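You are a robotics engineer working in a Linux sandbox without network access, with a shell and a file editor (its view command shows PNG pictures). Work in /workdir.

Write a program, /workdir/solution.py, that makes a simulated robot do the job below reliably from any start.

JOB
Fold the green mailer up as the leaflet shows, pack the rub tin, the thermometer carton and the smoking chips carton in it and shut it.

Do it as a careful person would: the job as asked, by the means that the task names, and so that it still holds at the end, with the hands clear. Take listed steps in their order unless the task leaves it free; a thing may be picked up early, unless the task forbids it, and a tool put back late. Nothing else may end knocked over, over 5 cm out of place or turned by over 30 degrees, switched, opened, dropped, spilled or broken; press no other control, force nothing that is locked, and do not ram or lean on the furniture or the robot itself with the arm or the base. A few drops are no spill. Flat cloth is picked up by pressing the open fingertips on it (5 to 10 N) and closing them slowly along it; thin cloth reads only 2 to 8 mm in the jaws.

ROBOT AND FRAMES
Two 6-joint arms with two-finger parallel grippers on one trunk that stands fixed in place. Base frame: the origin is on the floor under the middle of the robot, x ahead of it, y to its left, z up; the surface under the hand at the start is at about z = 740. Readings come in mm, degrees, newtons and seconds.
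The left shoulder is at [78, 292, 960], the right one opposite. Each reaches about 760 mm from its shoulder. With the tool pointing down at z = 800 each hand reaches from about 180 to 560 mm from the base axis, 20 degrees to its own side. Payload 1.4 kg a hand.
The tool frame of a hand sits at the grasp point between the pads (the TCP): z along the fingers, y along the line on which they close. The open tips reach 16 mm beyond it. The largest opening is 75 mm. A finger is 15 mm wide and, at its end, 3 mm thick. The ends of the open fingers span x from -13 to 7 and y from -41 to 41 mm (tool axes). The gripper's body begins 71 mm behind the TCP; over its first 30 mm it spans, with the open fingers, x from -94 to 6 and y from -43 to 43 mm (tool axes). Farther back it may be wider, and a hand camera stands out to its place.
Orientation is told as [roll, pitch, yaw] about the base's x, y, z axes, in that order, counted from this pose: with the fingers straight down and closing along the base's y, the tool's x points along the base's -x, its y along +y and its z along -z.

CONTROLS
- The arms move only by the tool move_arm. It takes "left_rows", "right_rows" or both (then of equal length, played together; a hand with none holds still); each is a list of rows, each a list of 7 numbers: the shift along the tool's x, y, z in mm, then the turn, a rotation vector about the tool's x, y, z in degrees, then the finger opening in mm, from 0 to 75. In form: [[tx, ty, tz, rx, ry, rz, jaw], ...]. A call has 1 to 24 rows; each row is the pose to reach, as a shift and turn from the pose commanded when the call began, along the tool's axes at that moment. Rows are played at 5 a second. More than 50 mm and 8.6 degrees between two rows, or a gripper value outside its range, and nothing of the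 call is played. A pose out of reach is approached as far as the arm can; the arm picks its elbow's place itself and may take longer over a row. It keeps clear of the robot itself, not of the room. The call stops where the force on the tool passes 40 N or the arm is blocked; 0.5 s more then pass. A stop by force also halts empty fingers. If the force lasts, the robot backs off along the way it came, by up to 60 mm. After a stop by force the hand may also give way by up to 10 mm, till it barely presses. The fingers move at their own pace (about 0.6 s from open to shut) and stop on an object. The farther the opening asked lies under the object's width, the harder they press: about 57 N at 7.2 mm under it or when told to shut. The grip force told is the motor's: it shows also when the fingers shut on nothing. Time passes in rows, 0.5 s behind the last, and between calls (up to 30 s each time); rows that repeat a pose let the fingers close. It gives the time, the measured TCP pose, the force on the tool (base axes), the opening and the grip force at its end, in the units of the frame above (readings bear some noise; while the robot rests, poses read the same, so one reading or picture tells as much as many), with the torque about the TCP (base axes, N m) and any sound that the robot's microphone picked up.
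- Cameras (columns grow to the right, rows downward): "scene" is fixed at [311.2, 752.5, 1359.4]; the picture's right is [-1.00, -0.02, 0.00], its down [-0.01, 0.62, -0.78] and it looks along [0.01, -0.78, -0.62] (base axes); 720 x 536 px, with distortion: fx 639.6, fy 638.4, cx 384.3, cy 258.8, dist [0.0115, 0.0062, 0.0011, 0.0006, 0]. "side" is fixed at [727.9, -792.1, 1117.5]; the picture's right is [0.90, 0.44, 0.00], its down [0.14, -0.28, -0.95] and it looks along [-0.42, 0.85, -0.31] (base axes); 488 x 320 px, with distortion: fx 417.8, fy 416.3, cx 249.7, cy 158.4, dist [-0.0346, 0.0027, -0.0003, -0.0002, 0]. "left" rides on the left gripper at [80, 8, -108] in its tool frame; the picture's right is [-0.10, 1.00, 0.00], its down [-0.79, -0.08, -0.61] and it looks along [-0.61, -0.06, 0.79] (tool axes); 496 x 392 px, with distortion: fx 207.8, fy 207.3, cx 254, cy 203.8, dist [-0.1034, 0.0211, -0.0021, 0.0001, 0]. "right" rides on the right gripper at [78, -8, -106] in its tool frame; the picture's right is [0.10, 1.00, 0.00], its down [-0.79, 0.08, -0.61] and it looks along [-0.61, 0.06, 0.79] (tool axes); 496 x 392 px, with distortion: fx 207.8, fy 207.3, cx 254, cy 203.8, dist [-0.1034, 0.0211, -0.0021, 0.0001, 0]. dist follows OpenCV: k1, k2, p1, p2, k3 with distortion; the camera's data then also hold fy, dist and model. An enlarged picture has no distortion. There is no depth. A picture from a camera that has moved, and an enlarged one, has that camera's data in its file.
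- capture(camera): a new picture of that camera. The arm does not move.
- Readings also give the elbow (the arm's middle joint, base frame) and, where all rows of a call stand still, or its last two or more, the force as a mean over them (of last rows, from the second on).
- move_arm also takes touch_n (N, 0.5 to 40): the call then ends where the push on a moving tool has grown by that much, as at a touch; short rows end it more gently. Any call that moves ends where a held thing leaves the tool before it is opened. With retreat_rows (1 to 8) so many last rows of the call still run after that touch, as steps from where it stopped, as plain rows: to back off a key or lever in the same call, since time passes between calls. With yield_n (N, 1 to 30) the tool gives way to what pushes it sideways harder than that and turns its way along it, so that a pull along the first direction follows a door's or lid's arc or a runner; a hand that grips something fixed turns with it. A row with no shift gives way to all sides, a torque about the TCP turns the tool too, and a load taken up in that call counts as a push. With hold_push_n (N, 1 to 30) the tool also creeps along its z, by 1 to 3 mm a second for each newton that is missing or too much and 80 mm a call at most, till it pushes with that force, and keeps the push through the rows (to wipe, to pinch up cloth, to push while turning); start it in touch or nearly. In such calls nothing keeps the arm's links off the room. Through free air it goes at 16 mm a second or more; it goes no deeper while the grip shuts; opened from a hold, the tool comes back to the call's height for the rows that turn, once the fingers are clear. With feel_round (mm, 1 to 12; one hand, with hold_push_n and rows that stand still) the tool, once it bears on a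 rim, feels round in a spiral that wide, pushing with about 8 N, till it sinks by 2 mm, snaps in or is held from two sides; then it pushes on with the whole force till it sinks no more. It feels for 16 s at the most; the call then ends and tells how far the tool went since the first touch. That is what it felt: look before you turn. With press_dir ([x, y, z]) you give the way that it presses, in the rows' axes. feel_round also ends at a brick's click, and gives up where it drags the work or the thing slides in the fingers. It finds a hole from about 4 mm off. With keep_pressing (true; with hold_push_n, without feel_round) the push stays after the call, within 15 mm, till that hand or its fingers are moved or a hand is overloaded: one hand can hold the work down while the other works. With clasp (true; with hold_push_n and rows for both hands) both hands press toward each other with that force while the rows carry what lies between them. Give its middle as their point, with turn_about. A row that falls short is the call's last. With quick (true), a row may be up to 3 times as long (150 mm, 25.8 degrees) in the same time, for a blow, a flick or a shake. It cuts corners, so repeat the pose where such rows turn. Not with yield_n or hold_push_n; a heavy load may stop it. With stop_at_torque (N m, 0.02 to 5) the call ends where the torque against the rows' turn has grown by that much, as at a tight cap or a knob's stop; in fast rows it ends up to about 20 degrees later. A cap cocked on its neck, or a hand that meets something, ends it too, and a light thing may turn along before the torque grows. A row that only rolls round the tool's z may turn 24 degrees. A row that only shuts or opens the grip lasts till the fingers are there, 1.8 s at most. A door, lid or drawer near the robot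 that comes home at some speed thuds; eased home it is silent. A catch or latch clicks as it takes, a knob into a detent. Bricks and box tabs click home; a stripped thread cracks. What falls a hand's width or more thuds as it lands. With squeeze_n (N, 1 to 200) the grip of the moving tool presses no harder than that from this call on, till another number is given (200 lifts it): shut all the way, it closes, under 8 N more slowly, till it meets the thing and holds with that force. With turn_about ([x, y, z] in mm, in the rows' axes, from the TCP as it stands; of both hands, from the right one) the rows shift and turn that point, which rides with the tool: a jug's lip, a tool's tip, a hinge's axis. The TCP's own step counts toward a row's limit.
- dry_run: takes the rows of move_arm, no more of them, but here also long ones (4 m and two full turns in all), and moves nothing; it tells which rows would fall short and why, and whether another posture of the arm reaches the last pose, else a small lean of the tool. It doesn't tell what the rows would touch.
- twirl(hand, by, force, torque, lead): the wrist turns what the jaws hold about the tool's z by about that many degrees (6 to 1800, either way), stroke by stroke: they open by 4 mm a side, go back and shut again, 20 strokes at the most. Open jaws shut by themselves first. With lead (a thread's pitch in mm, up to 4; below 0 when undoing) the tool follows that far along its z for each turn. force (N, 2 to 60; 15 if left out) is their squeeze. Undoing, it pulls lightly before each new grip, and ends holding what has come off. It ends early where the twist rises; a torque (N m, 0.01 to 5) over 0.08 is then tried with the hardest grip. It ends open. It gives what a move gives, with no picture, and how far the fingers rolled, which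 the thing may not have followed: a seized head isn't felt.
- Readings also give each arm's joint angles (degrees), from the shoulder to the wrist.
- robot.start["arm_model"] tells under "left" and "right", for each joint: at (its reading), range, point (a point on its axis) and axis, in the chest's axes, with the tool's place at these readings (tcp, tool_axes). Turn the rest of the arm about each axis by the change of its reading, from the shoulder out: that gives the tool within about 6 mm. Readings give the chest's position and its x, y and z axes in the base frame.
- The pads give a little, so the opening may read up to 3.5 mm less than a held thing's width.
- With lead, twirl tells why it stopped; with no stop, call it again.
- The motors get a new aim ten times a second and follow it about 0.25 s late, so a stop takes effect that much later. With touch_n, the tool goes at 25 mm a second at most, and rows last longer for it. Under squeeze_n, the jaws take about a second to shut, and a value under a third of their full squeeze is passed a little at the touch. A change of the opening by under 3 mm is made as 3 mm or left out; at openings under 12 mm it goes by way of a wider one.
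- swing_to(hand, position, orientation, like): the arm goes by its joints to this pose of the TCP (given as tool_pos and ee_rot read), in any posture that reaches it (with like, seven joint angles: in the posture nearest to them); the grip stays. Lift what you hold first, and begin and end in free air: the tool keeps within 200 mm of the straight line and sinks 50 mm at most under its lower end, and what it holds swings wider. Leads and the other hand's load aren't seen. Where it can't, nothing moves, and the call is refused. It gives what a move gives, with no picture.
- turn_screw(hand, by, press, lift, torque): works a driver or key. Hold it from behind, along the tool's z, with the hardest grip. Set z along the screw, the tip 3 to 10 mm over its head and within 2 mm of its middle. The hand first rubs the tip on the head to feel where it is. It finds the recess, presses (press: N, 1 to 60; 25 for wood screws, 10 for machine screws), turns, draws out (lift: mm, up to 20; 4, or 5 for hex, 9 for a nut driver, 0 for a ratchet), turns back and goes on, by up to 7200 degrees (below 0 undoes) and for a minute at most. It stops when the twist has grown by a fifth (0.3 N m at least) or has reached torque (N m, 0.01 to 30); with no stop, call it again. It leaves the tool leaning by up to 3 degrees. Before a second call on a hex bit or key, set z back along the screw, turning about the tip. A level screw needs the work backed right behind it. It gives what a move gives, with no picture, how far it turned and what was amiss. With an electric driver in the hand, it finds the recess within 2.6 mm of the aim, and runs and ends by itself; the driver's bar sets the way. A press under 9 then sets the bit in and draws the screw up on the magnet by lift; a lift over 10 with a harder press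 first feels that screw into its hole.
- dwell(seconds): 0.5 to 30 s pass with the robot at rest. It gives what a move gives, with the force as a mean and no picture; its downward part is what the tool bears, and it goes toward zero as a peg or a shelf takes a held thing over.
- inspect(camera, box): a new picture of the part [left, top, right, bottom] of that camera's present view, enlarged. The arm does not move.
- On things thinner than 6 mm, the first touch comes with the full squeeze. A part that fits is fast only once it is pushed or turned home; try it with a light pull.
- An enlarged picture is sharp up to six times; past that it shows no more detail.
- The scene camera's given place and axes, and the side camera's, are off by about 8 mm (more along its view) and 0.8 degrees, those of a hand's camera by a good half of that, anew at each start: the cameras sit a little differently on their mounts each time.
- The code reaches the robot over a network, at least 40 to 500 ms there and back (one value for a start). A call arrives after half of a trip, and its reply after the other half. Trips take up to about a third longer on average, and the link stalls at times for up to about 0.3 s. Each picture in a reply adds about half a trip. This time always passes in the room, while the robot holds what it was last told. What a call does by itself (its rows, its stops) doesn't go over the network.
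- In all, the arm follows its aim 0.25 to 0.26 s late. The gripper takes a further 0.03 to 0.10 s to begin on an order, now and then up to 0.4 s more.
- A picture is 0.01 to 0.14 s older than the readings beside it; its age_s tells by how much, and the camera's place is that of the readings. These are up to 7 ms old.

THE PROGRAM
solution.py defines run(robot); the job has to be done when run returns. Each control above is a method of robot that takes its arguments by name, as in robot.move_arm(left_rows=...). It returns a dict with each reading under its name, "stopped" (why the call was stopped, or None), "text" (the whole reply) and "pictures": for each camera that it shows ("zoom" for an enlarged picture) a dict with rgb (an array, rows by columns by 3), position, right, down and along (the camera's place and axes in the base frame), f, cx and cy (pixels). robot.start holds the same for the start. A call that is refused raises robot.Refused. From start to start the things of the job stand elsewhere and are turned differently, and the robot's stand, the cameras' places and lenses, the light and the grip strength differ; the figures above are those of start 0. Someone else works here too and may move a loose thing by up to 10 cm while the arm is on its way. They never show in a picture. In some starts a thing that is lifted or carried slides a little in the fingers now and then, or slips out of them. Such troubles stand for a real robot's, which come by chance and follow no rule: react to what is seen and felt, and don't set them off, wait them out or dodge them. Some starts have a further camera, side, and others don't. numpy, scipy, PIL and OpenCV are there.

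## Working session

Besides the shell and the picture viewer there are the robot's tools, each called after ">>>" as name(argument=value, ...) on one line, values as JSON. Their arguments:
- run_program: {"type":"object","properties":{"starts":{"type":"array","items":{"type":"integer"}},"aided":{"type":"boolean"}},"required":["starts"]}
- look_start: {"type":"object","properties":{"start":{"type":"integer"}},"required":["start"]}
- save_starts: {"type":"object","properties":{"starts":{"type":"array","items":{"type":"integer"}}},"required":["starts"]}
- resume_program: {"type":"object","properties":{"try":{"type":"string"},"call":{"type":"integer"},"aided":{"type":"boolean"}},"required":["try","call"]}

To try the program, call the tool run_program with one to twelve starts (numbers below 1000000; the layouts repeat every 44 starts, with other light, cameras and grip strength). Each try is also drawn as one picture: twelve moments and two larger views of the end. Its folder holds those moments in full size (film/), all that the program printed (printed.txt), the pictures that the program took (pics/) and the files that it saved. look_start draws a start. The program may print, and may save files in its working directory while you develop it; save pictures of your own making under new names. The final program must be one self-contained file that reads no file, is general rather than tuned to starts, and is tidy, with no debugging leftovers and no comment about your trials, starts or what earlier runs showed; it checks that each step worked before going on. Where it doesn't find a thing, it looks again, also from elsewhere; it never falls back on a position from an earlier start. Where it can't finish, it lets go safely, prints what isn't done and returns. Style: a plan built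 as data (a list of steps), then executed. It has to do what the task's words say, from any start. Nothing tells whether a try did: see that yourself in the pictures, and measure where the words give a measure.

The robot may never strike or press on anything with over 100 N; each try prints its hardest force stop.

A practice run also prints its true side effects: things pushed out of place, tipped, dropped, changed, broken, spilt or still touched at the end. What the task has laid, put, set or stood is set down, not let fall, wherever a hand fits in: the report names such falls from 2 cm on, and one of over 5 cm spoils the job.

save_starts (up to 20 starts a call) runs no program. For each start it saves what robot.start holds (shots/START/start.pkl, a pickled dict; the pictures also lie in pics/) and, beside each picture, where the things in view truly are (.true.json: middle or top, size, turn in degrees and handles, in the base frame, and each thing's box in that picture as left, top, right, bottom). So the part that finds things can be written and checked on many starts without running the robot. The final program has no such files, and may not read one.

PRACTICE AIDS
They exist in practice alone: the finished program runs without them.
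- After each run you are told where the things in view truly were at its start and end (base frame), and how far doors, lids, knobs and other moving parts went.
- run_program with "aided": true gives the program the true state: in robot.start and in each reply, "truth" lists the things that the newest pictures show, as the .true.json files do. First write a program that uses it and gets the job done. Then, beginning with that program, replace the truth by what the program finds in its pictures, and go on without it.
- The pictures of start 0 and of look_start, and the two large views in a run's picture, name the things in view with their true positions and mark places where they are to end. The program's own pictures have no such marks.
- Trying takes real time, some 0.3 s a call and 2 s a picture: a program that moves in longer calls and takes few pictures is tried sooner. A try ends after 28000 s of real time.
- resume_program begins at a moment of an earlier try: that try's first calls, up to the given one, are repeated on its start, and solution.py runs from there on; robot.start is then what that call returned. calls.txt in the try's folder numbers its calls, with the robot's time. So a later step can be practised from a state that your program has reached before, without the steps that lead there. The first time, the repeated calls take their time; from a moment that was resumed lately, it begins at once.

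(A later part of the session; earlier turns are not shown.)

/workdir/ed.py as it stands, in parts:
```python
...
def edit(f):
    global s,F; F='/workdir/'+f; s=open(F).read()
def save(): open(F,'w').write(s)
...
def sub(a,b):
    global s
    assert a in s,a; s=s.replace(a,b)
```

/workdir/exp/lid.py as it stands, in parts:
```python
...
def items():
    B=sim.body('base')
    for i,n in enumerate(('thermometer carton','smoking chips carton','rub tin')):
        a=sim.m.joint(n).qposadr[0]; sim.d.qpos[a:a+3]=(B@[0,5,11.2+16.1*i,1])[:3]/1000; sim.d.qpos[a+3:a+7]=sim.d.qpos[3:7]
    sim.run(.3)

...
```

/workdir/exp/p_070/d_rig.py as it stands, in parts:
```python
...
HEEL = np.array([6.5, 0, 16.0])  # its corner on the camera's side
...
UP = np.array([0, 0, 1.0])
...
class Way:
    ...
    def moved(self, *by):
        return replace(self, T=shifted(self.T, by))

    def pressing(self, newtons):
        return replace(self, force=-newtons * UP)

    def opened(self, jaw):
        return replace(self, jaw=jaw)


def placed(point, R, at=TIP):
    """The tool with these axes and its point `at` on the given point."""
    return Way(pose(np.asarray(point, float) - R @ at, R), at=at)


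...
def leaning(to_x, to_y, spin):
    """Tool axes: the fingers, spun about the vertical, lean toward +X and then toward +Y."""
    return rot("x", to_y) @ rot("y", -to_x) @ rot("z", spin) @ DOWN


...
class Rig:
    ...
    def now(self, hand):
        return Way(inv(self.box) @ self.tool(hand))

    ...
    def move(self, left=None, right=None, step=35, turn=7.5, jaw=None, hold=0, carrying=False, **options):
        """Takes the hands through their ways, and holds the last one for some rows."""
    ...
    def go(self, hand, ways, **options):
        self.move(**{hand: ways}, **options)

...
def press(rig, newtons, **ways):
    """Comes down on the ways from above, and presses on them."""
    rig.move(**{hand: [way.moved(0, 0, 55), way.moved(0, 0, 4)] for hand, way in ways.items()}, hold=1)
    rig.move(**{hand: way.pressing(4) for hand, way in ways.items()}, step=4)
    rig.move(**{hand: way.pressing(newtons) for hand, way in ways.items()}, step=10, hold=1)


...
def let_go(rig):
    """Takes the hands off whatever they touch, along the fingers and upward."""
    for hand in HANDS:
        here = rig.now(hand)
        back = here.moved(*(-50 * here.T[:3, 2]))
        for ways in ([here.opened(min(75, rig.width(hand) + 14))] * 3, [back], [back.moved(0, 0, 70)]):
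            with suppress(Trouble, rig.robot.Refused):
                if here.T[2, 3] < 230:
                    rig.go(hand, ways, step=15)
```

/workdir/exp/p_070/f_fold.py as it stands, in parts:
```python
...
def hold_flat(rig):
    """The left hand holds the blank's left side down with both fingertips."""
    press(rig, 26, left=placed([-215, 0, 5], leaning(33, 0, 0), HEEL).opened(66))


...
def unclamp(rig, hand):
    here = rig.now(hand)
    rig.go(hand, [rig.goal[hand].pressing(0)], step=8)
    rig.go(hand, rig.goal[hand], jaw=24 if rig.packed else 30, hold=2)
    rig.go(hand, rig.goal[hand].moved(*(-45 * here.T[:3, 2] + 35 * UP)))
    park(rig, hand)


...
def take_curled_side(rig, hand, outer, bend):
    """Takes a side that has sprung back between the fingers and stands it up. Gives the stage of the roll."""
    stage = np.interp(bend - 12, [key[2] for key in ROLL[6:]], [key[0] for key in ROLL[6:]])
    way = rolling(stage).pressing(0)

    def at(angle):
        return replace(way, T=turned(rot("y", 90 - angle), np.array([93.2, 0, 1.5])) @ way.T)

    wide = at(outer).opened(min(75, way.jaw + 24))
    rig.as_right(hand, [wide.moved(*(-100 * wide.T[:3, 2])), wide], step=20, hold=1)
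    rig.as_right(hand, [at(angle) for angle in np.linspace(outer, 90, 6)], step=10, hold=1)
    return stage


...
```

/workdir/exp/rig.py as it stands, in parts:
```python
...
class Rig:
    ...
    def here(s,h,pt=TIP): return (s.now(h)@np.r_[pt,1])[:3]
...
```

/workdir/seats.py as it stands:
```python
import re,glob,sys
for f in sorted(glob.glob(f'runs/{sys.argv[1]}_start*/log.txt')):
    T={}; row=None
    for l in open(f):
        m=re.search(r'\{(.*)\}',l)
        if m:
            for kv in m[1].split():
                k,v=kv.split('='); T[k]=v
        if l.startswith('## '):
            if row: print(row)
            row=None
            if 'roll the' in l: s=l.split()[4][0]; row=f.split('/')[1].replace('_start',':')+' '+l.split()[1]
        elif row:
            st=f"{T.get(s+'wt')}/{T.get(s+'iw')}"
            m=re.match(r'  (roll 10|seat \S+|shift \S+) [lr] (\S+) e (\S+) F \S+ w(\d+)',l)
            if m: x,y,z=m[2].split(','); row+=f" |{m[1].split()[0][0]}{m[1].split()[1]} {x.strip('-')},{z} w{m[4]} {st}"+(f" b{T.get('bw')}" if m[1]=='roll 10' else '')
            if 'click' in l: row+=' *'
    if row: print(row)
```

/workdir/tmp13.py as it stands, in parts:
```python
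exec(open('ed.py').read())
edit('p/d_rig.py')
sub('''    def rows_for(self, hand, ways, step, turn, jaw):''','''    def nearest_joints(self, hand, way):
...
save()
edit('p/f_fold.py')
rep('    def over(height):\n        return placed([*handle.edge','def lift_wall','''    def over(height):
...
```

```bash
cd /workdir && cat p/g_lid.py p/h_plan.py p/z_dev.py
```

```text
# ---------------------------------------------------------------- the lid

def look_at_box(rig, guesses=({},), **free):
    """Once the sides have locked, they keep the back wall upright."""
    park(rig, *HANDS)
    rig.angles["back"] = 90
    rig.look(*HANDS, *rig.fixed, guesses=guesses, slack=(12, 4), **{"lid": 4, **free})


def look_at_lid(rig, guesses, **free):
    """Parked fingers hide the top of the lid, so the hands first tilt to look at that."""
    park(rig, *HANDS)
    tilted = []
    if abs(turn_of(rig.box)) < 15:
        rig.both(placed([185, -40, 220], leaning(-52, 24, 160), HEEL), jaw=75, hold=4)
        tilted = [rig.view(hand) for hand in HANDS]
    look_at_box(rig, guesses, earlier=tilted, **free)


def tuck_is_bent(rig):
    look_at_lid(rig, [{"tuck": angle} for angle in (0, 25, 52)], tuck=8)
    return rig.angles["tuck"] > 38


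def bend_tuck(rig):
    """Gives the lid's front flap a first bend. Bent more, it would no longer hold the lid shut."""
    if tuck_is_bent(rig):
        return
    centre_box(rig)
    angles = dict(rig.angles)

    def at(tuck, newtons=0.0, back_off=0.0):
        back, lid = keyed(tuck, [(0, angles["back"], angles["lid"]), (60, 86, -2)])
        way = on_flap({"back": back, "lid": lid, "tuck": tuck}, "tuck", 48, 262.2, 14).moved(back_off, 0, 0)
        return replace(way, force=newtons * np.array([0, 0.35, -1]))

    start = angles["tuck"]
    rig.as_right("left", [at(start, back_off=55), at(start)], jaw=40, hold=1)
    rig.as_right("left", at(start), jaw=0, squeeze_n=25, hold=3)
    rig.as_right("left", [at(a, np.interp(a, [0, 15], [2, 5])) for a in np.linspace(start, 98, 14)], hold=1)
    rig.wait(25)
    #D trace(rig, "bent", "left")
    rig.as_right("left", [at(a, np.interp(a, [55, 98], [0, 5])) for a in np.linspace(98, 55, 7)])
    rig.as_right("left", at(55), jaw=40, hold=2)
    rig.as_right("left", at(55, back_off=55))
    if not tuck_is_bent(rig):
        raise Trouble("the lid's flap did not take the bend")


WINGS = [f"{hand}_wing" for hand in HANDS]


def astride_wing(angles, wing, push=0.0, gap=0.0):
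    """One finger on the wing's outer face; the other comes up behind the lid as the wing folds over."""
    point, normal = on_panel({**angles, "right_wing": wing}, "right_wing", 125, 168)
    point = point - (1.5 + gap) * normal
    lid = frames(angles)["lid"]
    height = apply(inv(lid), point)[2]
    jaw = np.clip(height + np.interp(wing, [90, 120, 170], [12, 3, -2]), 7, 58) if wing >= 90 else 56
    R = lid[:3, :3] @ rot("x", -90) @ aimed(180, 78, 180)
    way = placed(point, R, np.array([0.5, -np.sign(R[1, 1]) * (jaw / 2 + 1.6), 17]))
    return replace(way, force=np.array([-push, 0, -0.3 * push]), jaw=jaw)


def twist_wings(rig, peak, rest, slant):
    """Grips both of the lid's wings, so that the box stays where it is, bends them to peak and follows them back.

    Gives the shapes that the wings may have afterwards.
    """
    angles = dict(rig.angles)

    def at(share, end=peak, back_off=0.0):
        """Each hand, this share of the way from its wing's present angle to the end."""
        shapes = [{**angles, "right_wing": max(-2, angles[wing]) * (1 - share) + end * share} for wing in WINGS]
        return {hand: for_hand(hand, on_flap(shape, "right_wing", 122, 176, slant, back_off))
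                for hand, shape in zip(HANDS, shapes)}

    def through(ways, newtons):
        rig.move(**{hand: [way[hand].pressing(newtons) for way in ways] for hand in HANDS}, hold=1)

    rig.move(**at(0, back_off=60), jaw=40)
    rig.move(**at(0), hold=1)
    rig.move(**at(0), jaw=0, squeeze_n=20, hold=3)
    through([at(share) for share in np.linspace(0, 1, 14)], 1)
    #D trace(rig, "bent", *HANDS)
    through([at(1, end) for end in np.linspace(peak, rest, 7)], 0)
    rig.move(**at(1, rest), jaw=30, hold=2)
    rig.move(**at(1, rest, 50))
    rig.angles.update(dict.fromkeys(WINGS, rest))
    return [{}] + [{wing: angles[wing]} for wing in WINGS]


def spread_wings(rig):
    """Bends the wings a little backward, out of the way of the sides that are to swing up past them."""
    def look(guesses):
        park(rig, *HANDS)
        rig.look(*HANDS, *rig.fixed, guesses=guesses, slack=(12, 4), back=4, lid=4, **dict.fromkeys(WINGS, 7))

    look([{}])
    look(twist_wings(rig, -26, -6, 45))
    if max(rig.angles[wing] for wing in WINGS) > 3:
        raise Trouble("a wing stays in the way of the sides")


def least_wing_bend(rig, guesses):
    look_at_lid(rig, guesses, tuck=3, **dict.fromkeys(WINGS, 8))
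    return min(rig.angles[wing] for wing in WINGS)


def start_wings(rig):
    if least_wing_bend(rig, [{}, dict.fromkeys(WINGS, 45)]) < 28:
        centre_box(rig)
        if least_wing_bend(rig, twist_wings(rig, 91, 45, 18)) < 28:
            raise Trouble("a wing did not take the bend")


def finish_wings(rig):
    """Squeezes both wings over onto the lid; they spring back to a right angle."""
    for seconds in (3, 15, 30, None):
        start = least_wing_bend(rig, [{}, dict.fromkeys(WINGS, 45), dict.fromkeys(WINGS, 85)])
        if start > 76:
            return
        if seconds is None:
            raise Trouble("the wings do not stay in")
        centre_box(rig)
        rig.both(astride_wing(rig.angles, start).moved(45, 0, 14), hold=3)
        rig.look(*HANDS, lid=4, **dict.fromkeys(WINGS, 6))
        angles = dict(rig.angles)
        rig.both(astride_wing(angles, start, gap=6), squeeze_n=15, hold=1)
        for first, last in ((start, 90), (90, 130), (130, 165)):
            rig.both([astride_wing(angles, a, np.interp(a, [46, 90, 130, 150, 170], [0, 2.8, 3.5, 3, 0]))
                      for a in np.linspace(first, last, 6)], step=10, hold=2)
        rig.wait(seconds)
        #D trace(rig, "wings", *HANDS)
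        rig.both([astride_wing(angles, a) for a in np.linspace(160, 90, 6)]
                 + [astride_wing(angles, 90).moved(70, 0, 21)], step=15)
        rig.angles.update(dict.fromkeys(WINGS, 88))


def on_tuck(angles, lid, tuck, lean, jaw):
    """The front finger on the flap's outer face, with the rear finger behind the lid."""
    point = on_panel({**angles, "lid": lid, "tuck": tuck}, "tuck", 0, 269.2)[0]
    R = leaning(-35, lean, 180)
    side = -np.sign(R[1, 1]) * (jaw / 2 + np.interp(lid + tuck, [70, 130], [2, 0]))
    return placed(point, R, np.array([5, side, 17.5])).opened(jaw)


def over_corner(angles, lid, depth, jaw):
    """The rear finger flat on the lid, this far from the flap's crease; the front finger holds the flap in."""
    point = on_panel({**angles, "lid": lid}, "lid", 0, 222.2 - depth)[0]
    R = leaning(-35, lid, 180)
    return placed(point, R, np.array([5, np.sign(R[1, 1]) * (jaw / 2 + 0.3), 17.5])).opened(jaw)


def on_lid(angles, lid):
    """A fingertip of the left hand on the lid."""
    point = on_panel({**angles, "lid": lid}, "lid", -48, 192.2)[0]
    return placed(point + 2.5 * UP, leaning(25, 10, 0), TIP + 1.5 * UP)


def take_lid(rig):
    """Wedges the lid's corner between the right fingers, the flap bent in. Gives the depth of the grip."""
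    angles = dict(rig.angles)
    lid, tuck = angles["lid"], angles["tuck"]
    near = on_tuck(angles, lid, tuck - 12, 16, 72)
    rig.go("right", [near.moved(110, 0, 35), near.moved(0, 3, 25), near], squeeze_n=15, hold=1)
    # stage: lid, flap, the hand's lean, push, its direction, opening
    keys = [(0, lid, tuck, 16, 0, -30, 72), (1, lid + 4, tuck + 15, 14, 2, -22, 72),
            (2, lid + 6, max(80, tuck + 20), 10, 3, -4, 68), (3, lid + 6, 104, 6, 3, 2, 60)]
    ways = []
    for stage in np.linspace(0, 3, 10):
        lid_now, tuck_now, lean, push, direction, jaw = keyed(stage, keys)
        c, s = cs(direction)
        ways.append(replace(on_tuck(angles, lid_now, tuck_now, lean, jaw), force=push * np.array([0, s, -c])))
    rig.go("right", ways, step=10, hold=2)
    #D trace(rig, "push", "right")
    depth = 16.5
    rig.go("right", over_corner(angles, lid + 7, depth - 4, 52).pressing(3), step=5)
    for _ in range(4):
        way = over_corner(angles, lid + 7, depth, 45).pressing(3)
        rig.go("right", way, step=4, hold=2)
        _, y, z = apply(rig.now("right").T, way.at)
        lack = 22.5 - (99.7 - np.hypot(y - 51.5, z - 72.5))
        if abs(lack) < 1.5:
            break
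        depth += np.clip(lack, -6, 6)
    rig.go("right", over_corner(angles, lid + 7, depth, 41).pressing(3), hold=2)
    #D trace(rig, f"wedge {depth:.0f}", "right")
    rig.angles.update(lid=lid + 7, tuck=120)
    return depth


def finger_on_lid(rig):
    way = on_lid(rig.angles, min(rig.angles["lid"], 90))
    rig.go("left", [way.moved(0, 0, 45), way.moved(0, 0, 6)], jaw=0, hold=1)
    rig.go("left", on_lid(rig.angles, np.clip(rig.angles["lid"], 61, 90)).pressing(4), step=4, hold=2)
    #D trace(rig, "second", "left")


def turn_lid_down(rig):
    """The right hand turns the lid till its flap is in the box, and hands it over to a left fingertip."""
    centre_box(rig)
    depth = take_lid(rig)
    rig.look("left", *rig.fixed, guesses=({}, {"lid": 28, "tuck": 85}, {"lid": 42, "tuck": 68}), lid=5, tuck=8)
    if rig.angles["tuck"] < 95:
        raise Trouble("the lid's flap slipped from the fingers")
    for first, last in ((rig.angles["lid"], 33), (33, 55)):
        rig.go("right", [over_corner(rig.angles, a, depth, 41).pressing(np.interp(a, [10, 25], [3, 4]))
                         for a in np.linspace(first, last, 6)], step=8, hold=2)
        #D trace(rig, f"turn {last}", "right")
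    rig.angles["lid"] = 60
    rig.look("left", *rig.fixed, slack=(10, 3), lid=6, tuck=8)
    finger_on_lid(rig)
    angles, lid = rig.angles, rig.angles["lid"]
    off = -2 * frames(angles)["lid"][:3, 2]
    rig.go("right", [over_corner(angles, lid, d, jaw).moved(*off) for d, jaw in ((14, 44), (4, 46), (-12, 46))],
           step=8, hold=1)
    #D trace(rig, "let go", "left")
    rig.go("right", over_corner(angles, lid, -12, 50).moved(60, -30, 50))
    park(rig, "right")


def shut_lid(rig):
    """The lid has no catch: it is held down till its crease has set, and then its flap holds it."""
    ajar = [{}, {"lid": 75, "tuck": 95}, *({"lid": lid, "tuck": 55} for lid in (5, 30, 55, 80))]
    look_at_lid(rig, ajar, lid=6, tuck=8, **dict.fromkeys(WINGS, 5))
    if rig.angles["lid"] < 60:
        turn_lid_down(rig)
    else:
        finger_on_lid(rig)
    for angle, newtons in ((75, 4), (86, 5), (90, 10)):
        rig.go("left", on_lid(rig.angles, angle).pressing(newtons), step=6, hold=1)
    #D trace(rig, "pressed", "left")
    rig.wait(25)
    lift(rig, "left", up=90)
    rig.angles.update(lid=90, tuck=90)
    look_at_box(rig, ajar, lid=8, tuck=8)
    if rig.angles["lid"] < 85:
        raise Trouble("the lid does not stay shut")


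# ---------------------------------------------------------------- the plan

@dataclass
class Step:
    """A part of the job. It checks its own work, and raises Trouble if that is not right."""
    name: str
    action: Callable
    arguments: tuple = ()
    tries: int = 3


PLAN = [
    Step("find the mailer", find_blank),
    Step("calibrate the arms", calibrate),
    Step("find the things", survey),
    Step("clear the blank's way", clear_away, (room_to_slide, room_to_fold)),
    Step("bring the blank before the robot", slide, (FLAT_PLACE,)),
    Step("clear the room for folding", clear_away, (room_to_fold,)),
    Step("start the back wall", start_back_wall),
    Step("slide the blank on", slide, (BACK_PLACE,)),
    Step("stand the back wall up", set_wall, ("back", overbend_back, 86)),
    Step("bend the lid's wings back", spread_wings),
    Step("slide the blank to the working place", slide, (FRONT_PLACE,)),
    Step("start the front wall", start_front_wall),
    Step("stand the front wall up", set_wall, ("front", overbend_front, 89.5)),
    Step("fold the right ears in", fold_ears, ("right",)),
    Step("fold the left ears in", fold_ears, ("left",)),
    Step("roll the right side over", roll_side, ("right",), tries=4),
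    Step("roll the left side over", roll_side, ("left",), tries=4),
    Step("straighten the back wall", straighten_back),
    *(Step(f"pack the {name}", pack, (name,), tries=4) for name in THINGS),
    Step("turn the box back", face_box),
    Step("bend the lid's flap", bend_tuck),
    Step("start the lid's wings", start_wings),
    Step("fold the lid's wings", finish_wings),
    Step("shut the lid", shut_lid),
    Step("take the hands away", stand_back),
]


def recover(rig):
    """Frees the hands after a trouble, without letting anything fall."""
    if rig.held:
        with suppress(Trouble, rig.robot.Refused):
            put_back(rig)
    let_go(rig)


def carry_out(rig, step):
    """Tries a step until it has worked; returns the last trouble if it never did."""
    trouble = None
    for _ in range(step.tries):
        try:
            #D begin(rig, step)
            step.action(rig, *step.arguments)
            return None
        except Exception as error:
            trouble = error
            #D log("  TROUBLE", str(error)[:200] if isinstance(error, Trouble) else "CRASH " + traceback.format_exc()[-700:], tell(rig))
            recover(rig)
    return trouble


def run(robot):
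    rig = Rig(robot)
    for number, step in enumerate(PLAN):
        trouble = carry_out(rig, step)
        if trouble is not None:
            print(f"Could not {step.name}: {trouble}.")
            print("Not done: " + "; ".join(left.name for left in PLAN[number:]) + ".")
            return
    print("The mailer is folded, packed and shut.")


# ================= development only
import pickle, base64, re, time, traceback
np.set_printoptions(precision=1, suppress=True, linewidth=250)
LOG = open('log.txt', 'a'); TRUTH = {}; SHOWN = {}
def log(*a): print(re.sub(r'\[ +', '[', re.sub(r'(?<=\S)  +', ' ', ' '.join(map(str, a)))), file=LOG, flush=True)
SHORT = {'front': 'fw', 'back': 'bw', 'lid': 'l', 'tuck': 'tf'}
for _s in HANDS: SHORT.update({f'{_s}_{a}': _s[0] + b for a, b in dict(front_ear='fe', back_ear='be', wing='lw', outer='ow', ridge='wt', inner='iw').items()})
class Spy:
    def __init__(s, robot): s.r = robot; s.start = robot.start; s.Refused = robot.Refused; s.t = 0; s.note(robot.start)
    def note(s, r):
        th = r.get('truth', []); th = th['things'] if isinstance(th, dict) else th; s.t = r.get('time', s.t)
        for t in th:
            if 'now' in t: TRUTH[''.join(w[0] for w in t['name'].split()[2:])] = t['now']
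            else: TRUTH[t['name']] = t
        for l in r.get('text', '').split('\n'):
            if any(t in l for t in ('click', 'thud', 'sound', 'heard')): log('   >>', l[:100])
        return r
    def __getattr__(s, n): return lambda **k: s.note(getattr(s.r, n)(**k))
def tell(rig=None, every=False):
    A = {n: v for n, v in TRUTH.items() if not isinstance(v, dict)}; m = TRUTH.get('green mailer')
    if m: A = dict(x=m['centre'][0], y=m['centre'][1], yaw=m['yaw'], tilt=m['tilt'], **A)
    o = [n for n in A if abs(A[n] - (0 if every else SHOWN.get(n, 0))) > 1.5]; SHOWN.update({n: A[n] for n in o})
    for n in THINGS:
        t = TRUTH.get(n)
        if t:
            v = [*map(int, t['centre']), int(t['yaw']), int(t['tilt'])]
            if np.abs(np.subtract(v, SHOWN.get(n, 0))).max() > 2.5: SHOWN[n] = v; A[n[:3]] = v; o.append(n[:3])
    return '{' + ' '.join(f'{n}={A[n]:.0f}' if np.ndim(A[n]) == 0 else f'{n}={",".join(map(str, A[n]))}' for n in o) + '}'
def ints(v): return ','.join(str(int(round(x))) for x in v)
def trace(rig, label, *hands):
    o = ''
    for h in hands:
        w = rig.goal[h]; p = apply(rig.now(h).T, w.at); F = np.array(rig.reply.get(h + '_mean force', rig.reply[h + '_wrist_force'])) @ rig.box[:3, :3]
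        o += f" {h[0]} {ints(p)} e {ints(p - apply(w.T, w.at))} F {ints(F)} w{rig.width(h):.0f}"
    log('  ' + label + o, tell())
def seen(rig, cameras, views, fit, free):
    m = TRUTH.get('green mailer'); e = ''
    if m: e = ints([*(fit.box[:2, 3] - m['centre'][:2]), wrapped(yaw_of(fit.box) - m['yaw'])])
    A = ' '.join(f"{SHORT[n]}={fit.angles[n]:.0f}" + (f"!{TRUTH[SHORT[n]]:.0f}" if abs(TRUTH.get(SHORT[n], fit.angles[n]) - fit.angles[n]) > 3.5 else '') for n in free)
    D = ' '.join(ints(apply(D, v.pivot) - v.pivot) for D, v in zip(fit.camera_moves, views))
    log('  look', ''.join(c[0] for c in cameras) if not isinstance(cameras, str) else cameras, f"{fit.matched}/{fit.missed} e {e} d {D} {A}", tell())
def thing_error(n, P): return ints([*(P[:2, 3] - TRUTH[n]['centre'][:2]), wrapped(yaw_of(P) - TRUTH[n]['yaw'], 180)]) if n in TRUTH else ints(P[:2, 3])
def seen_things(rig, names): log('  things', *[f"{n[:3]} {thing_error(n, rig.things[n])}" for n in names], tell())
def begin(rig, step):
    k = PLAN.index(step); st = {n: v for n, v in rig.__dict__.items() if n not in ('robot', 'reply', 'goal')}
    st['goal'] = {h: dict(w.__dict__) for h, w in rig.goal.items()}; st['step'] = k
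    import os
    name = f'step{k}'
    while os.path.exists(name + '.pkl'): name += 'r'
    pickle.dump(st, open(name + '.pkl', 'wb')); log(f'## {name[4:]} {step.name} t={rig.robot.t}', tell())
STATE = None; UNTIL = 99; FIRST = None
def run(robot):
    rig = Rig.__new__(Rig); spy = Spy(robot); first = 0
    if STATE:
        st = pickle.loads(base64.b64decode(STATE)); first = st.pop('step'); first = FIRST or first; rig.__dict__.update(dict(begun=None, held=None), **st); rig.goal = {h: Way(**w) for h, w in st['goal'].items()}; rig.robot = spy; rig.reply = robot.start
    else: rig.__init__(spy)
    try:
        for step in PLAN[first:UNTIL + 1]:
            if carry_out(rig, step) is not None: log('FAILED', step.name, tell(every=True)); return
        if UNTIL + 1 < len(PLAN): begin(rig, PLAN[UNTIL + 1])
        log('END', spy.t, tell(every=True))
    except Exception: log('CRASH', traceback.format_exc()[-900:])
```

```bash
cd /workdir && cat tmp42.py; echo ------; cat tmp41.py; echo -----; cat penv.py; echo ----; cat ed.py; echo; cat p/e_setup.py
```

```text
from rv import *
r=rigof('runs/070_start87',20); rig=Rig.__new__(Rig); rig.__dict__.update(dict(held=None),**r.__dict__)
print(rig.sag)
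def why(hand,way):
    q=rig.joints_for(hand,way)
    if q is None: return 'far'
    room=np.minimum(q-LIMITS[:,0],LIMITS[:,1]-q)
    if room.min()<=7: return f'J{room.argmin()+1}'
    return 'ok' if fits(rig,hand,way) else 'hit'
for y in (60,150,234,330,420):
  for x in (140,160,180,200):
    p=np.array([x,y,757.5]); out=from_shoulder('left',p)[1]; ok=[];
    for h,t,s in product(range(0,360,30),(0,10,20,30,45),(0,45,-45,90,-90,out)):
        if t==0 and h: continue
        w=rig.from_base(placed(p,aimed(h,t,s)))
        a=[why('left',w.moved(0,0,u)) for u in (0,60,110)]
        if a==['ok']*3: ok.append((h,t,int(s)))
    w=rig.from_base(placed(p,aimed(180,20,0)))
    print(x,y,[why('left',w.moved(0,0,u)) for u in (0,60,110)],len(ok),sorted(ok,key=lambda k:(k[1],abs(k[2])))[:7])
------
from rv import *
r=rigof('runs/066_start17',19); rig=Rig.__new__(Rig); rig.__dict__.update(dict(held=None),**r.__dict__)
n='smoking chips carton'; print(rig.free_to)
for x in (660,700,720,740,760,780):
    o=[]
    for y,yaw in ((320,0),(320,90),(200,45),(420,-159)):
        rig.things[n]=on_table(x,y,yaw); t=time.time(); w,e=next(nudges(rig,n),(None,None))
        o.append((None if w is None else (int(np.degrees(np.arccos(-w[0].T[2,2]))),[int(v) for v in e[:2,3]]),round(time.time()-t,1)))
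    print(x,o)
-----
import glob,re,json,time,pickle,sys
def source(dev=True,files=None):
    s=''.join(open(f).read() for f in sorted(glob.glob('/workdir/p/[a-h]_*.py')))
    return re.sub(r'(?m)^(\s*)#D ?',r'\1',s) if dev else re.sub(r'(?m)^ *#D.*\n','',s)
exec(compile(source(False),'prog','exec'))
np.set_printoptions(precision=1,suppress=True,linewidth=200)
from util import loadpic,truth
----
# exec(open('/workdir/ed.py').read()) ; edit(f); sub(a,b); rep(a,b,new); save()
def edit(f):
    global s,F; F='/workdir/'+f; s=open(F).read()
def save(): open(F,'w').write(s)
def rep(a,b,new):
    global s
    i=s.index(a); j=s.index(b,i) if b else len(s); s=s[:i]+new+s[j:]
def sub(a,b):
    global s
    assert a in s,a; s=s.replace(a,b)

# ---------------------------------------------------------------- finding and calibrating

def find_blank(rig):
    """Finds the flat blank anywhere on the table."""
    for tilt in (0, 25):
        raise_hands(rig, *HANDS, tilt=tilt)
        views = [rig.view(camera) for camera in (*HANDS, "scene")]
        for view in views[:2]:
            view.slack, view.pivot = (8, 2.5), view.T[:3, 3]
        fit = fit_mailer(views, search_mailer(views, on_table(380, 0, 0), {}, 280, 180), {}, {}, (20, 6))
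        #D seen(rig, "all", views, fit, {})
        if fit.sound and fit.matched > 500:
            rig.box = fit.box
            return
    raise Trouble("the flat mailer is not in view")


def calibrate(rig):
    """Learns the arms' and the cameras' errors from pictures of the flat blank and of the fingertips."""
    middle = np.clip(apply(rig.box, BLANK_MIDDLE)[:2], [345, -90], [450, 90])
    sightings, views = [], {hand: [] for hand in HANDS}
    for ahead, aside, height, tilt, turn, spin in ((20, 130, 170, 15, 0, 0), (0, 100, 110, 30, -45, -30),
                                                   (10, 90, 100, 25, 45, 40), (-10, 120, 70, 10, 0, 0)):
        rig.move(**{hand: reaching(rig, hand, np.r_[middle + [ahead, s * aside], TABLE + height],
                                   tilt, s * turn, s * spin) for hand, s in HANDS.items()},
                 hold=3, step=45, jaw=75)
        for hand in HANDS:
            view = rig.view(hand)
            views[hand].append(view)
            camera = locate_camera(view, inv(rig.box) @ view.T)
            if camera is not None:
                sightings.append((hand, read_joints(rig.reply, hand), camera))
    if min(sum(s[0] == hand for s in sightings) for hand in HANDS) < 2:
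        raise Trouble("the hand cameras see too little of the blank")
    tips = np.array([[6.3, -39.1, 16], [6.3, 39.1, 16]])
    tip_pixels = {hand: fingertip_pixels(views[hand][0].project(tips, rig.mount[hand]),
                                         np.max([view.rgb.max(2) for view in views[hand]], 0).astype(np.float32))
                  for hand in HANDS}

    def unpack(x):
        arms = dict(zip(HANDS, x[3:].reshape(2, 12)))
        return (rig.box @ twist([x[0], x[1], 0, 0, 0, x[2]]), {h: USUAL_SAG + arms[h][:6] for h in HANDS},
                {h: rig.mount[h] @ twist(arms[h][6:]) for h in HANDS})

    def errors(x):
        box, sag, mount = unpack(x)
        out = [x[:3] / [6, 6, 0.8], x[3:] / np.tile([0.7, 1, 1.5, 2, 1.5, 2, 4, 4, 8, 0.45, 0.45, 0.45], 2)]
        out += [(views[h][0].project(tips, mount[h]) - tip_pixels[h]).ravel() / 0.4 for h in HANDS]
        for hand, q, camera in sightings:
            E = inv(forward(hand, q + sag[hand]) @ mount[hand]) @ box @ camera
            E = mount[hand] @ E @ inv(mount[hand])
            out += [E[:3, 3] / 0.9, rotvec(E[:3, :3]) / 0.3]
        return np.concatenate(out)

    fit = least_squares(errors, np.zeros(27), loss="soft_l1")
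    #D log("  cal", len(sightings), fit.x, "rms", round(np.std(fit.fun), 2), round(np.abs(fit.fun).max(), 1))
    if np.median(np.abs(fit.fun)) > 1.5:
        raise Trouble("the pictures of the blank do not agree")
    rig.box, rig.sag, rig.mount = unpack(fit.x)
    raise_hands(rig, *HANDS)
    for camera in rig.fixed:
        view = rig.view(camera)
        fit = fit_mailer([view], rig.box, {}, {}, (0.3, 0.1))
        #D seen(rig, camera, [view], fit, {})
        if fit.matched > 300:
            rig.fixed[camera], rig.fixed_slack[camera] = fit.camera_moves[0] @ view.T, (4, 0.7)


def overlook(rig, names):
    """Finds these things on the table, and returns the views taken for it."""
    views, best = [], {}
    for tilt in (0, 28, -12):
        raise_hands(rig, *HANDS, tilt=tilt)
        for view in [rig.view(camera) for camera in (*HANDS, *(rig.fixed if tilt <= 0 else ()))]:
            views.append(view)
            for name in names:
                found = find_thing(view, THINGS[name])
                if found and (name not in best or found[0] < best[name][0]):
                    best[name] = found
        if len(best) == len(names) and (tilt or rig.free_to):
            rig.things.update({name: found[1] for name, found in best.items()})
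            #D seen_things(rig, names)
            return views
    raise Trouble("not found: " + ", ".join(name for name in names if name not in best))


def survey(rig):
    """Finds the things, and the part of the table that is clear of the leaflet's stand."""
    distances = [leaflet_distance(view, rig.box) for view in overlook(rig, list(THINGS))]
    distances = [distance - 35 for distance in distances if distance is not None]
    rig.free_to = max(np.median(distances) if len(distances) > 2 else 0, apply(rig.box, BLANK_RIM)[:, 0].max() + 10)
    rig.free_from = np.clip(apply(rig.box, BLANK_RIM)[:, 0].min() + 100, 270, 360)
    #D log("  leaflet", ints(distances), rig.free_to)
```

```bash
cd /workdir && awk '/^## 20 /,0' runs/070_start87/log.txt | cut -c1-165; python3 seats.py 070
```

```text
## 20 pack the rub tin t=1291.0 {}
  look lrss 1422/64 e -9,7,2 d 1,-1,0 0,0,1 -2,1,0 0,1,-1 l=0 {}
  near rub 3.0 -28,2,1 {}
  drag 8/7 0 1 l -343,90,9 e 8,16,-8 F 0,-1,0 w0 {rub=195,234,748,128,0}
  near rub 5.7 -25,0,3 {}
  things rub -14,1,-3 {}
  TROUBLE no hand gets at the rub tin {}
## 20r pack the rub tin t=1326.3 {}
  look lrss 1465/75 e -10,7,1 d 1,0,0 0,-1,2 -3,1,0 0,1,-2 l=-0 {}
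  near rub None None {}
  near rub None None {}
  things rub -14,1,-3 {}
  TROUBLE no hand gets at the rub tin {}
## 20rr pack the rub tin t=1350.0 {}
  look lrss 1462/76 e -9,7,2 d 1,-1,0 0,0,1 -2,1,0 0,1,-1 l=1 {}
  near rub None None {}
  near rub None None {}
  things rub -14,1,-4 {}
  TROUBLE no hand gets at the rub tin {}
## 20rrr pack the rub tin t=1373.5 {}
  look lrss 1454/68 e -9,7,2 d 1,-1,0 0,0,1 -2,1,0 0,1,-1 l=1 {}
  near rub None None {}
  near rub None None {}
  things rub -14,0,-3 {}
  TROUBLE no hand gets at the rub tin {}
FAILED pack the rub tin {x=433 y=-6 yaw=-56 liw=95 bw=90 rbe=90 lwt=84 low=90 lfe=90 rlw=-7 row=90 rwt=85 lbe=90 riw=95 llw=-5 fw=90 rfe=90}
070:44 15 |r10 77,23 w13 69/109 b91 |ss14 84,75 w9 73/107 * |sp19 82,70 w15 94/86
070:44 16 |r10 80,25 w14 69/107 b91 |ss14 87,77 w9 69/111 * |sp19 87,74 w15 93/86
070:53 15 |r10 80,26 w10 68/112 b91 |ss14 87,75 w10 70/110 * |sp19 86,69 w15 80/99
070:53 16 |r10 77,25 w14 69/106 b91 |ss14 86,75 w9 69/110 |sp19 86,70 w15 69/109 |ss22 86,74 w9 69/111 |sp23 85,69 w15 69/108 |ss30 86,73 w9 69/110 |sp26 86,67 w14 69/108
070:53 16r |r10 83,16 w18 69/108 b91 |r10 86,16 w13 69/111 b91 * |ss14 89,74 w10 80/100 |sp19 88,69 w14 92/87
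070:57 15 |r10 81,28 w13 69/108 b91 * |ss14 88,76 w10 81/99 |sp19 87,72 w15 93/87
070:57 16 |r10 81,19 w14 74/106 b91 * |ss14 86,75 w9 82/98 |sp19 84,70 w15 92/88
070:58 15 |r10 78,29 w14 70/106 b91 |ss14 86,78 w9 70/111 * |sp19 84,73 w15 93/87
070:58 16 |r10 77,23 w14 70/106 b91 |ss14 86,78 w9 70/110 * |sp19 85,73 w15 93/87
070:61 15 |r10 78,25 w14 69/106 b91 |ss14 86,74 w9 69/109 |sp19 85,70 w15 76/104 |ss22 87,74 w9 78/104 * |sp23 85,69 w15 81/99
070:61 16 |r10 79,24 w15 69/106 b91 |ss14 86,77 w9 69/111 * |sp19 85,72 w15 93/86
070:66 15 |r10 79,26 w13 69/109 b91 |ss14 87,77 w10 73/109 * |sp19 87,73 w15 84/96
070:66 16 |r10 77,23 w15 70/105 b91 |ss14 85,75 w9 70/110 |sp19 84,70 w15 79/100 * |ss22 86,74 w9 79/100 |sp23 84,70 w15 82/98
070:69 15 |r10 71,27 w22 85/80 b91 |ss14 85,77 w9 69/111 * |sp19 84,70 w15 92/88
070:69 16 |r10 77,24 w14 69/106 b91 |ss14 86,76 w9 69/110 * |sp19 85,71 w15 81/98
070:87 15 |r10 72,29 w22 86/78 b91 |ss14 86,78 w9 70/110 * |sp19 86,74 w15 85/95
070:87 16 |r10 79,20 w13 69/109 b91 |ss14 86,76 w9 71/109
070:87 16r |r10 83,13 w17 71/109 b91 |r10 85,13 w13 69/111 b91 * |ss14 90,75 w10 81/100 |sp19 88,69 w15 84/95
```

```bash
cd /workdir && grep -n "rub" runs/070_start87/log.txt | cut -c1-200; cat rv.py | head -60; sed -n 1,80p p/a_geom.py
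```

```text
1:## 0 find the mailer t=0.0 {x=275 y=15 yaw=-118 the=379,-288,748,-85,0 smo=442,333,748,3,0 rub=223,328,748,130,0}
9:  things the 4,4,3 smo -18,14,1 rub -19,1,1 {}
12:  things the 4,4,3 smo -23,11,2 rub -19,1,1 {}
17:  things the 3,3,2 smo -22,11,1 rub -19,2,1 {}
25:  things the 0,5,2 smo -19,6,1 rub -19,1,1 {}
30:  things the 0,5,2 smo -23,6,3 rub -19,1,1 {}
159:## 20 pack the rub tin t=1291.0 {}
161:  near rub 3.0 -28,2,1 {}
162:  drag 8/7 0 1 l -343,90,9 e 8,16,-8 F 0,-1,0 w0 {rub=195,234,748,128,0}
163:  near rub 5.7 -25,0,3 {}
164:  things rub -14,1,-3 {}
165:  TROUBLE no hand gets at the rub tin {}
166:## 20r pack the rub tin t=1326.3 {}
168:  near rub None None {}
169:  near rub None None {}
170:  things rub -14,1,-3 {}
171:  TROUBLE no hand gets at the rub tin {}
172:## 20rr pack the rub tin t=1350.0 {}
174:  near rub None None {}
175:  near rub None None {}
176:  things rub -14,1,-4 {}
177:  TROUBLE no hand gets at the rub tin {}
178:## 20rrr pack the rub tin t=1373.5 {}
180:  near rub None None {}
181:  near rub None None {}
182:  things rub -14,0,-3 {}
183:  TROUBLE no hand gets at the rub tin {}
184:FAILED pack the rub tin {x=433 y=-6 yaw=-56 liw=95 bw=90 rbe=90 lwt=84 low=90 lfe=90 rlw=-7 row=90 rwt=85 lbe=90 riw=95 llw=-5 fw=90 rfe=90}
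# offline views from a real run: rigof(dir,step), viewof(rig,dir,'319_right'), draw(view,box,angles,move)
from penv import *
class R0: pass
def rigof(d,step):
    r=R0(); r.__dict__.update(pickle.load(open(f'{d}/step{step}.pkl','rb'))); r.m0=pickle.load(open(f'{d}/step0.pkl','rb'))['mount']; return r
def viewof(r,d,name):
    p=loadpic(f'{d}/pics/{name}'); cam=name.split('_')[1]
    if cam not in HANDS: return View(p,r.fixed[cam],r.fixed_slack[cam],r.box[:3,3],False)
    T=forward(cam,inverse(cam,told_pose(p)@inv(r.m0[cam]))+r.sag[cam]); return View(p,T@r.mount[cam],(2.5,.8),apply(T,TIP),True)
def draw(v,box,angles,move=np.eye(4),k=2):
    im=cv2.resize(v.rgb,None,fx=k,fy=k,interpolation=cv2.INTER_CUBIC); T=inv(box)@move@v.T
    index,points,pixels,out,w=silhouette(v,T,frames(angles)); e,f=v.nearest_edge(pixels,out,4)
    for p,ok in zip(pixels,f&(np.abs(e)<1.3)): cv2.circle(im,tuple(np.int32(np.round((p+.5)*k-.5))),1,(0,0,255) if ok else (255,0,0),-1)
    return im
def pics_at(d,t0,t1):
    import glob,os
    caps=[float(l.split()[1]) for l in open(d+'/calls.txt') if l.split()[-1]=='capture']
    fs=sorted((os.path.basename(f)[:-4] for f in glob.glob(d+'/pics/*.png')),key=lambda n:int(n.split('_')[0]))
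    fs=[f for f in fs if not f.startswith('000')]
    assert len(fs)==len(caps),(len(fs),len(caps))
    return [f for f,t in zip(fs,caps) if t0<=t<=t1]
"""Folds a flat green mailer into a box, packs three small things in it and shuts it.

Lengths are in mm, angles in degrees and forces in N. Most poses are given in the box's frame: its
origin lies on the table under the middle of the box's bottom, X runs along the front wall to the
right and Y from the front wall to the lid. Motions are written for the right hand and mirrored
for the left one.
"""
import re
from contextlib import suppress
from dataclasses import dataclass, field, replace
from itertools import product
from typing import Callable, Optional

import cv2
import numpy as np
from scipy import ndimage
from scipy.optimize import least_squares
from scipy.spatial import cKDTree
from scipy.spatial.transform import Rotation

TABLE = 740.0
HANDS = {"left": 1, "right": -1}
OTHER = {"left": "right", "right": "left"}


class Trouble(Exception):
    """A step did not go as it should."""


# ---------------------------------------------------------------- geometry

DOWN = np.diag([-1.0, 1.0, -1.0])
AXES = dict(zip("xyz", np.eye(3)))


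def cs(angle):
    return np.cos(np.radians(angle)), np.sin(np.radians(angle))


def rot(axis, angle):
    x, y, z = AXES[axis] if isinstance(axis, str) else axis
    cross = np.array([[0, -z, y], [z, 0, -x], [-y, x, 0]])
    c, s = cs(angle)
    return np.eye(3) + s * cross + (1 - c) * cross @ cross


def rotvec(R):
    return np.degrees(Rotation.from_matrix(R).as_rotvec())


def pose(position, R):
    T = np.eye(4)
    T[:3, :3], T[:3, 3] = R, position
    return T


def twist(x):
    return pose(x[:3], Rotation.from_rotvec(np.radians(x[3:6])).as_matrix())


def inv(T):
    return pose(-T[:3, 3] @ T[:3, :3], T[:3, :3].T)


def apply(T, points):
    return np.asarray(points, float) @ T[:3, :3].T + T[:3, 3]


def shifted(T, by):
    return pose(T[:3, 3] + by, T[:3, :3])


def turned(R, about):
    """The turn R about a point."""
    return pose(about - R @ about, R)


def between(A, B, t):
    turn = twist(np.r_[0, 0, 0, t * rotvec(A[:3, :3].T @ B[:3, :3])])
    return pose(A[:3, 3] * (1 - t) + B[:3, 3] * t, A[:3, :3] @ turn[:3, :3])
```

```bash
cd /workdir && cat > e1.py <<'EOF'
exec(open('/workdir/ed.py').read())
edit('p/d_rig.py')
sub('''    def pressing(self, newtons):''','''    def backed(self, by):
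        """Drawn back along the fingers."""
        return self.moved(*(-by * self.T[:3, 2]))

    def pressing(self, newtons):''')
sub('''    """Comes down on the ways from above, and presses on them."""
    rig.move(**{hand: [way.moved(0, 0, 55), way.moved(0, 0, 4)] for hand, way in ways.items()}, hold=1)
''','''    """Comes down on the ways, and presses on them."""
    rig.move(**{hand: way.moved(0, 0, 4) for hand, way in ways.items()}, hold=1)
''')
sub('''        back = here.moved(*(-50 * here.T[:3, 2]))
''','''        back = here.backed(50)
''')
save()
edit('p/f_fold.py')
sub('''    press(rig, 26, left=placed([-215, 0, 5], leaning(33, 0, 0), HEEL).opened(66))
''','''    way = placed([-215, 0, 5], leaning(33, 0, 0), HEEL).opened(66)
    rig.go("left", way.moved(0, 0, 55))
    press(rig, 26, left=way)
''')
sub('''rig.goal[hand].moved(*(-45 * here.T[:3, 2] + 35 * UP)))''','''rig.goal[hand].backed(45).moved(0, 0, 35))''')
sub('''    here = rig.now(hand)
    rig.go(hand, [rig.goal[hand].pressing(0)], step=8)''','''    rig.go(hand, rig.goal[hand].pressing(0), step=8)''')
sub('''[wide.moved(*(-100 * wide.T[:3, 2])), wide]''','''[wide.backed(100), wide]''')
save()
EOF
python3 e1.py; grep -n "press(rig\|drag(rig" p/*.py
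```

```text
p/d_rig.py:300:def press(rig, newtons, **ways):
p/d_rig.py:307:def drag(rig, newtons, **ways):
p/d_rig.py:314:    press(rig, newtons, **{hand: path[0] for hand, path in ways.items()})
p/f_fold.py:89:        ends = drag(rig, 7.5, **ways)
p/f_fold.py:127:    press(rig, 26, left=way)
p/g_things.py:176:    drag(rig, 5, **{hand: [Way(between(ways[0].T, ways[1].T, t)) for t in np.linspace(0, 1, count)]})
```

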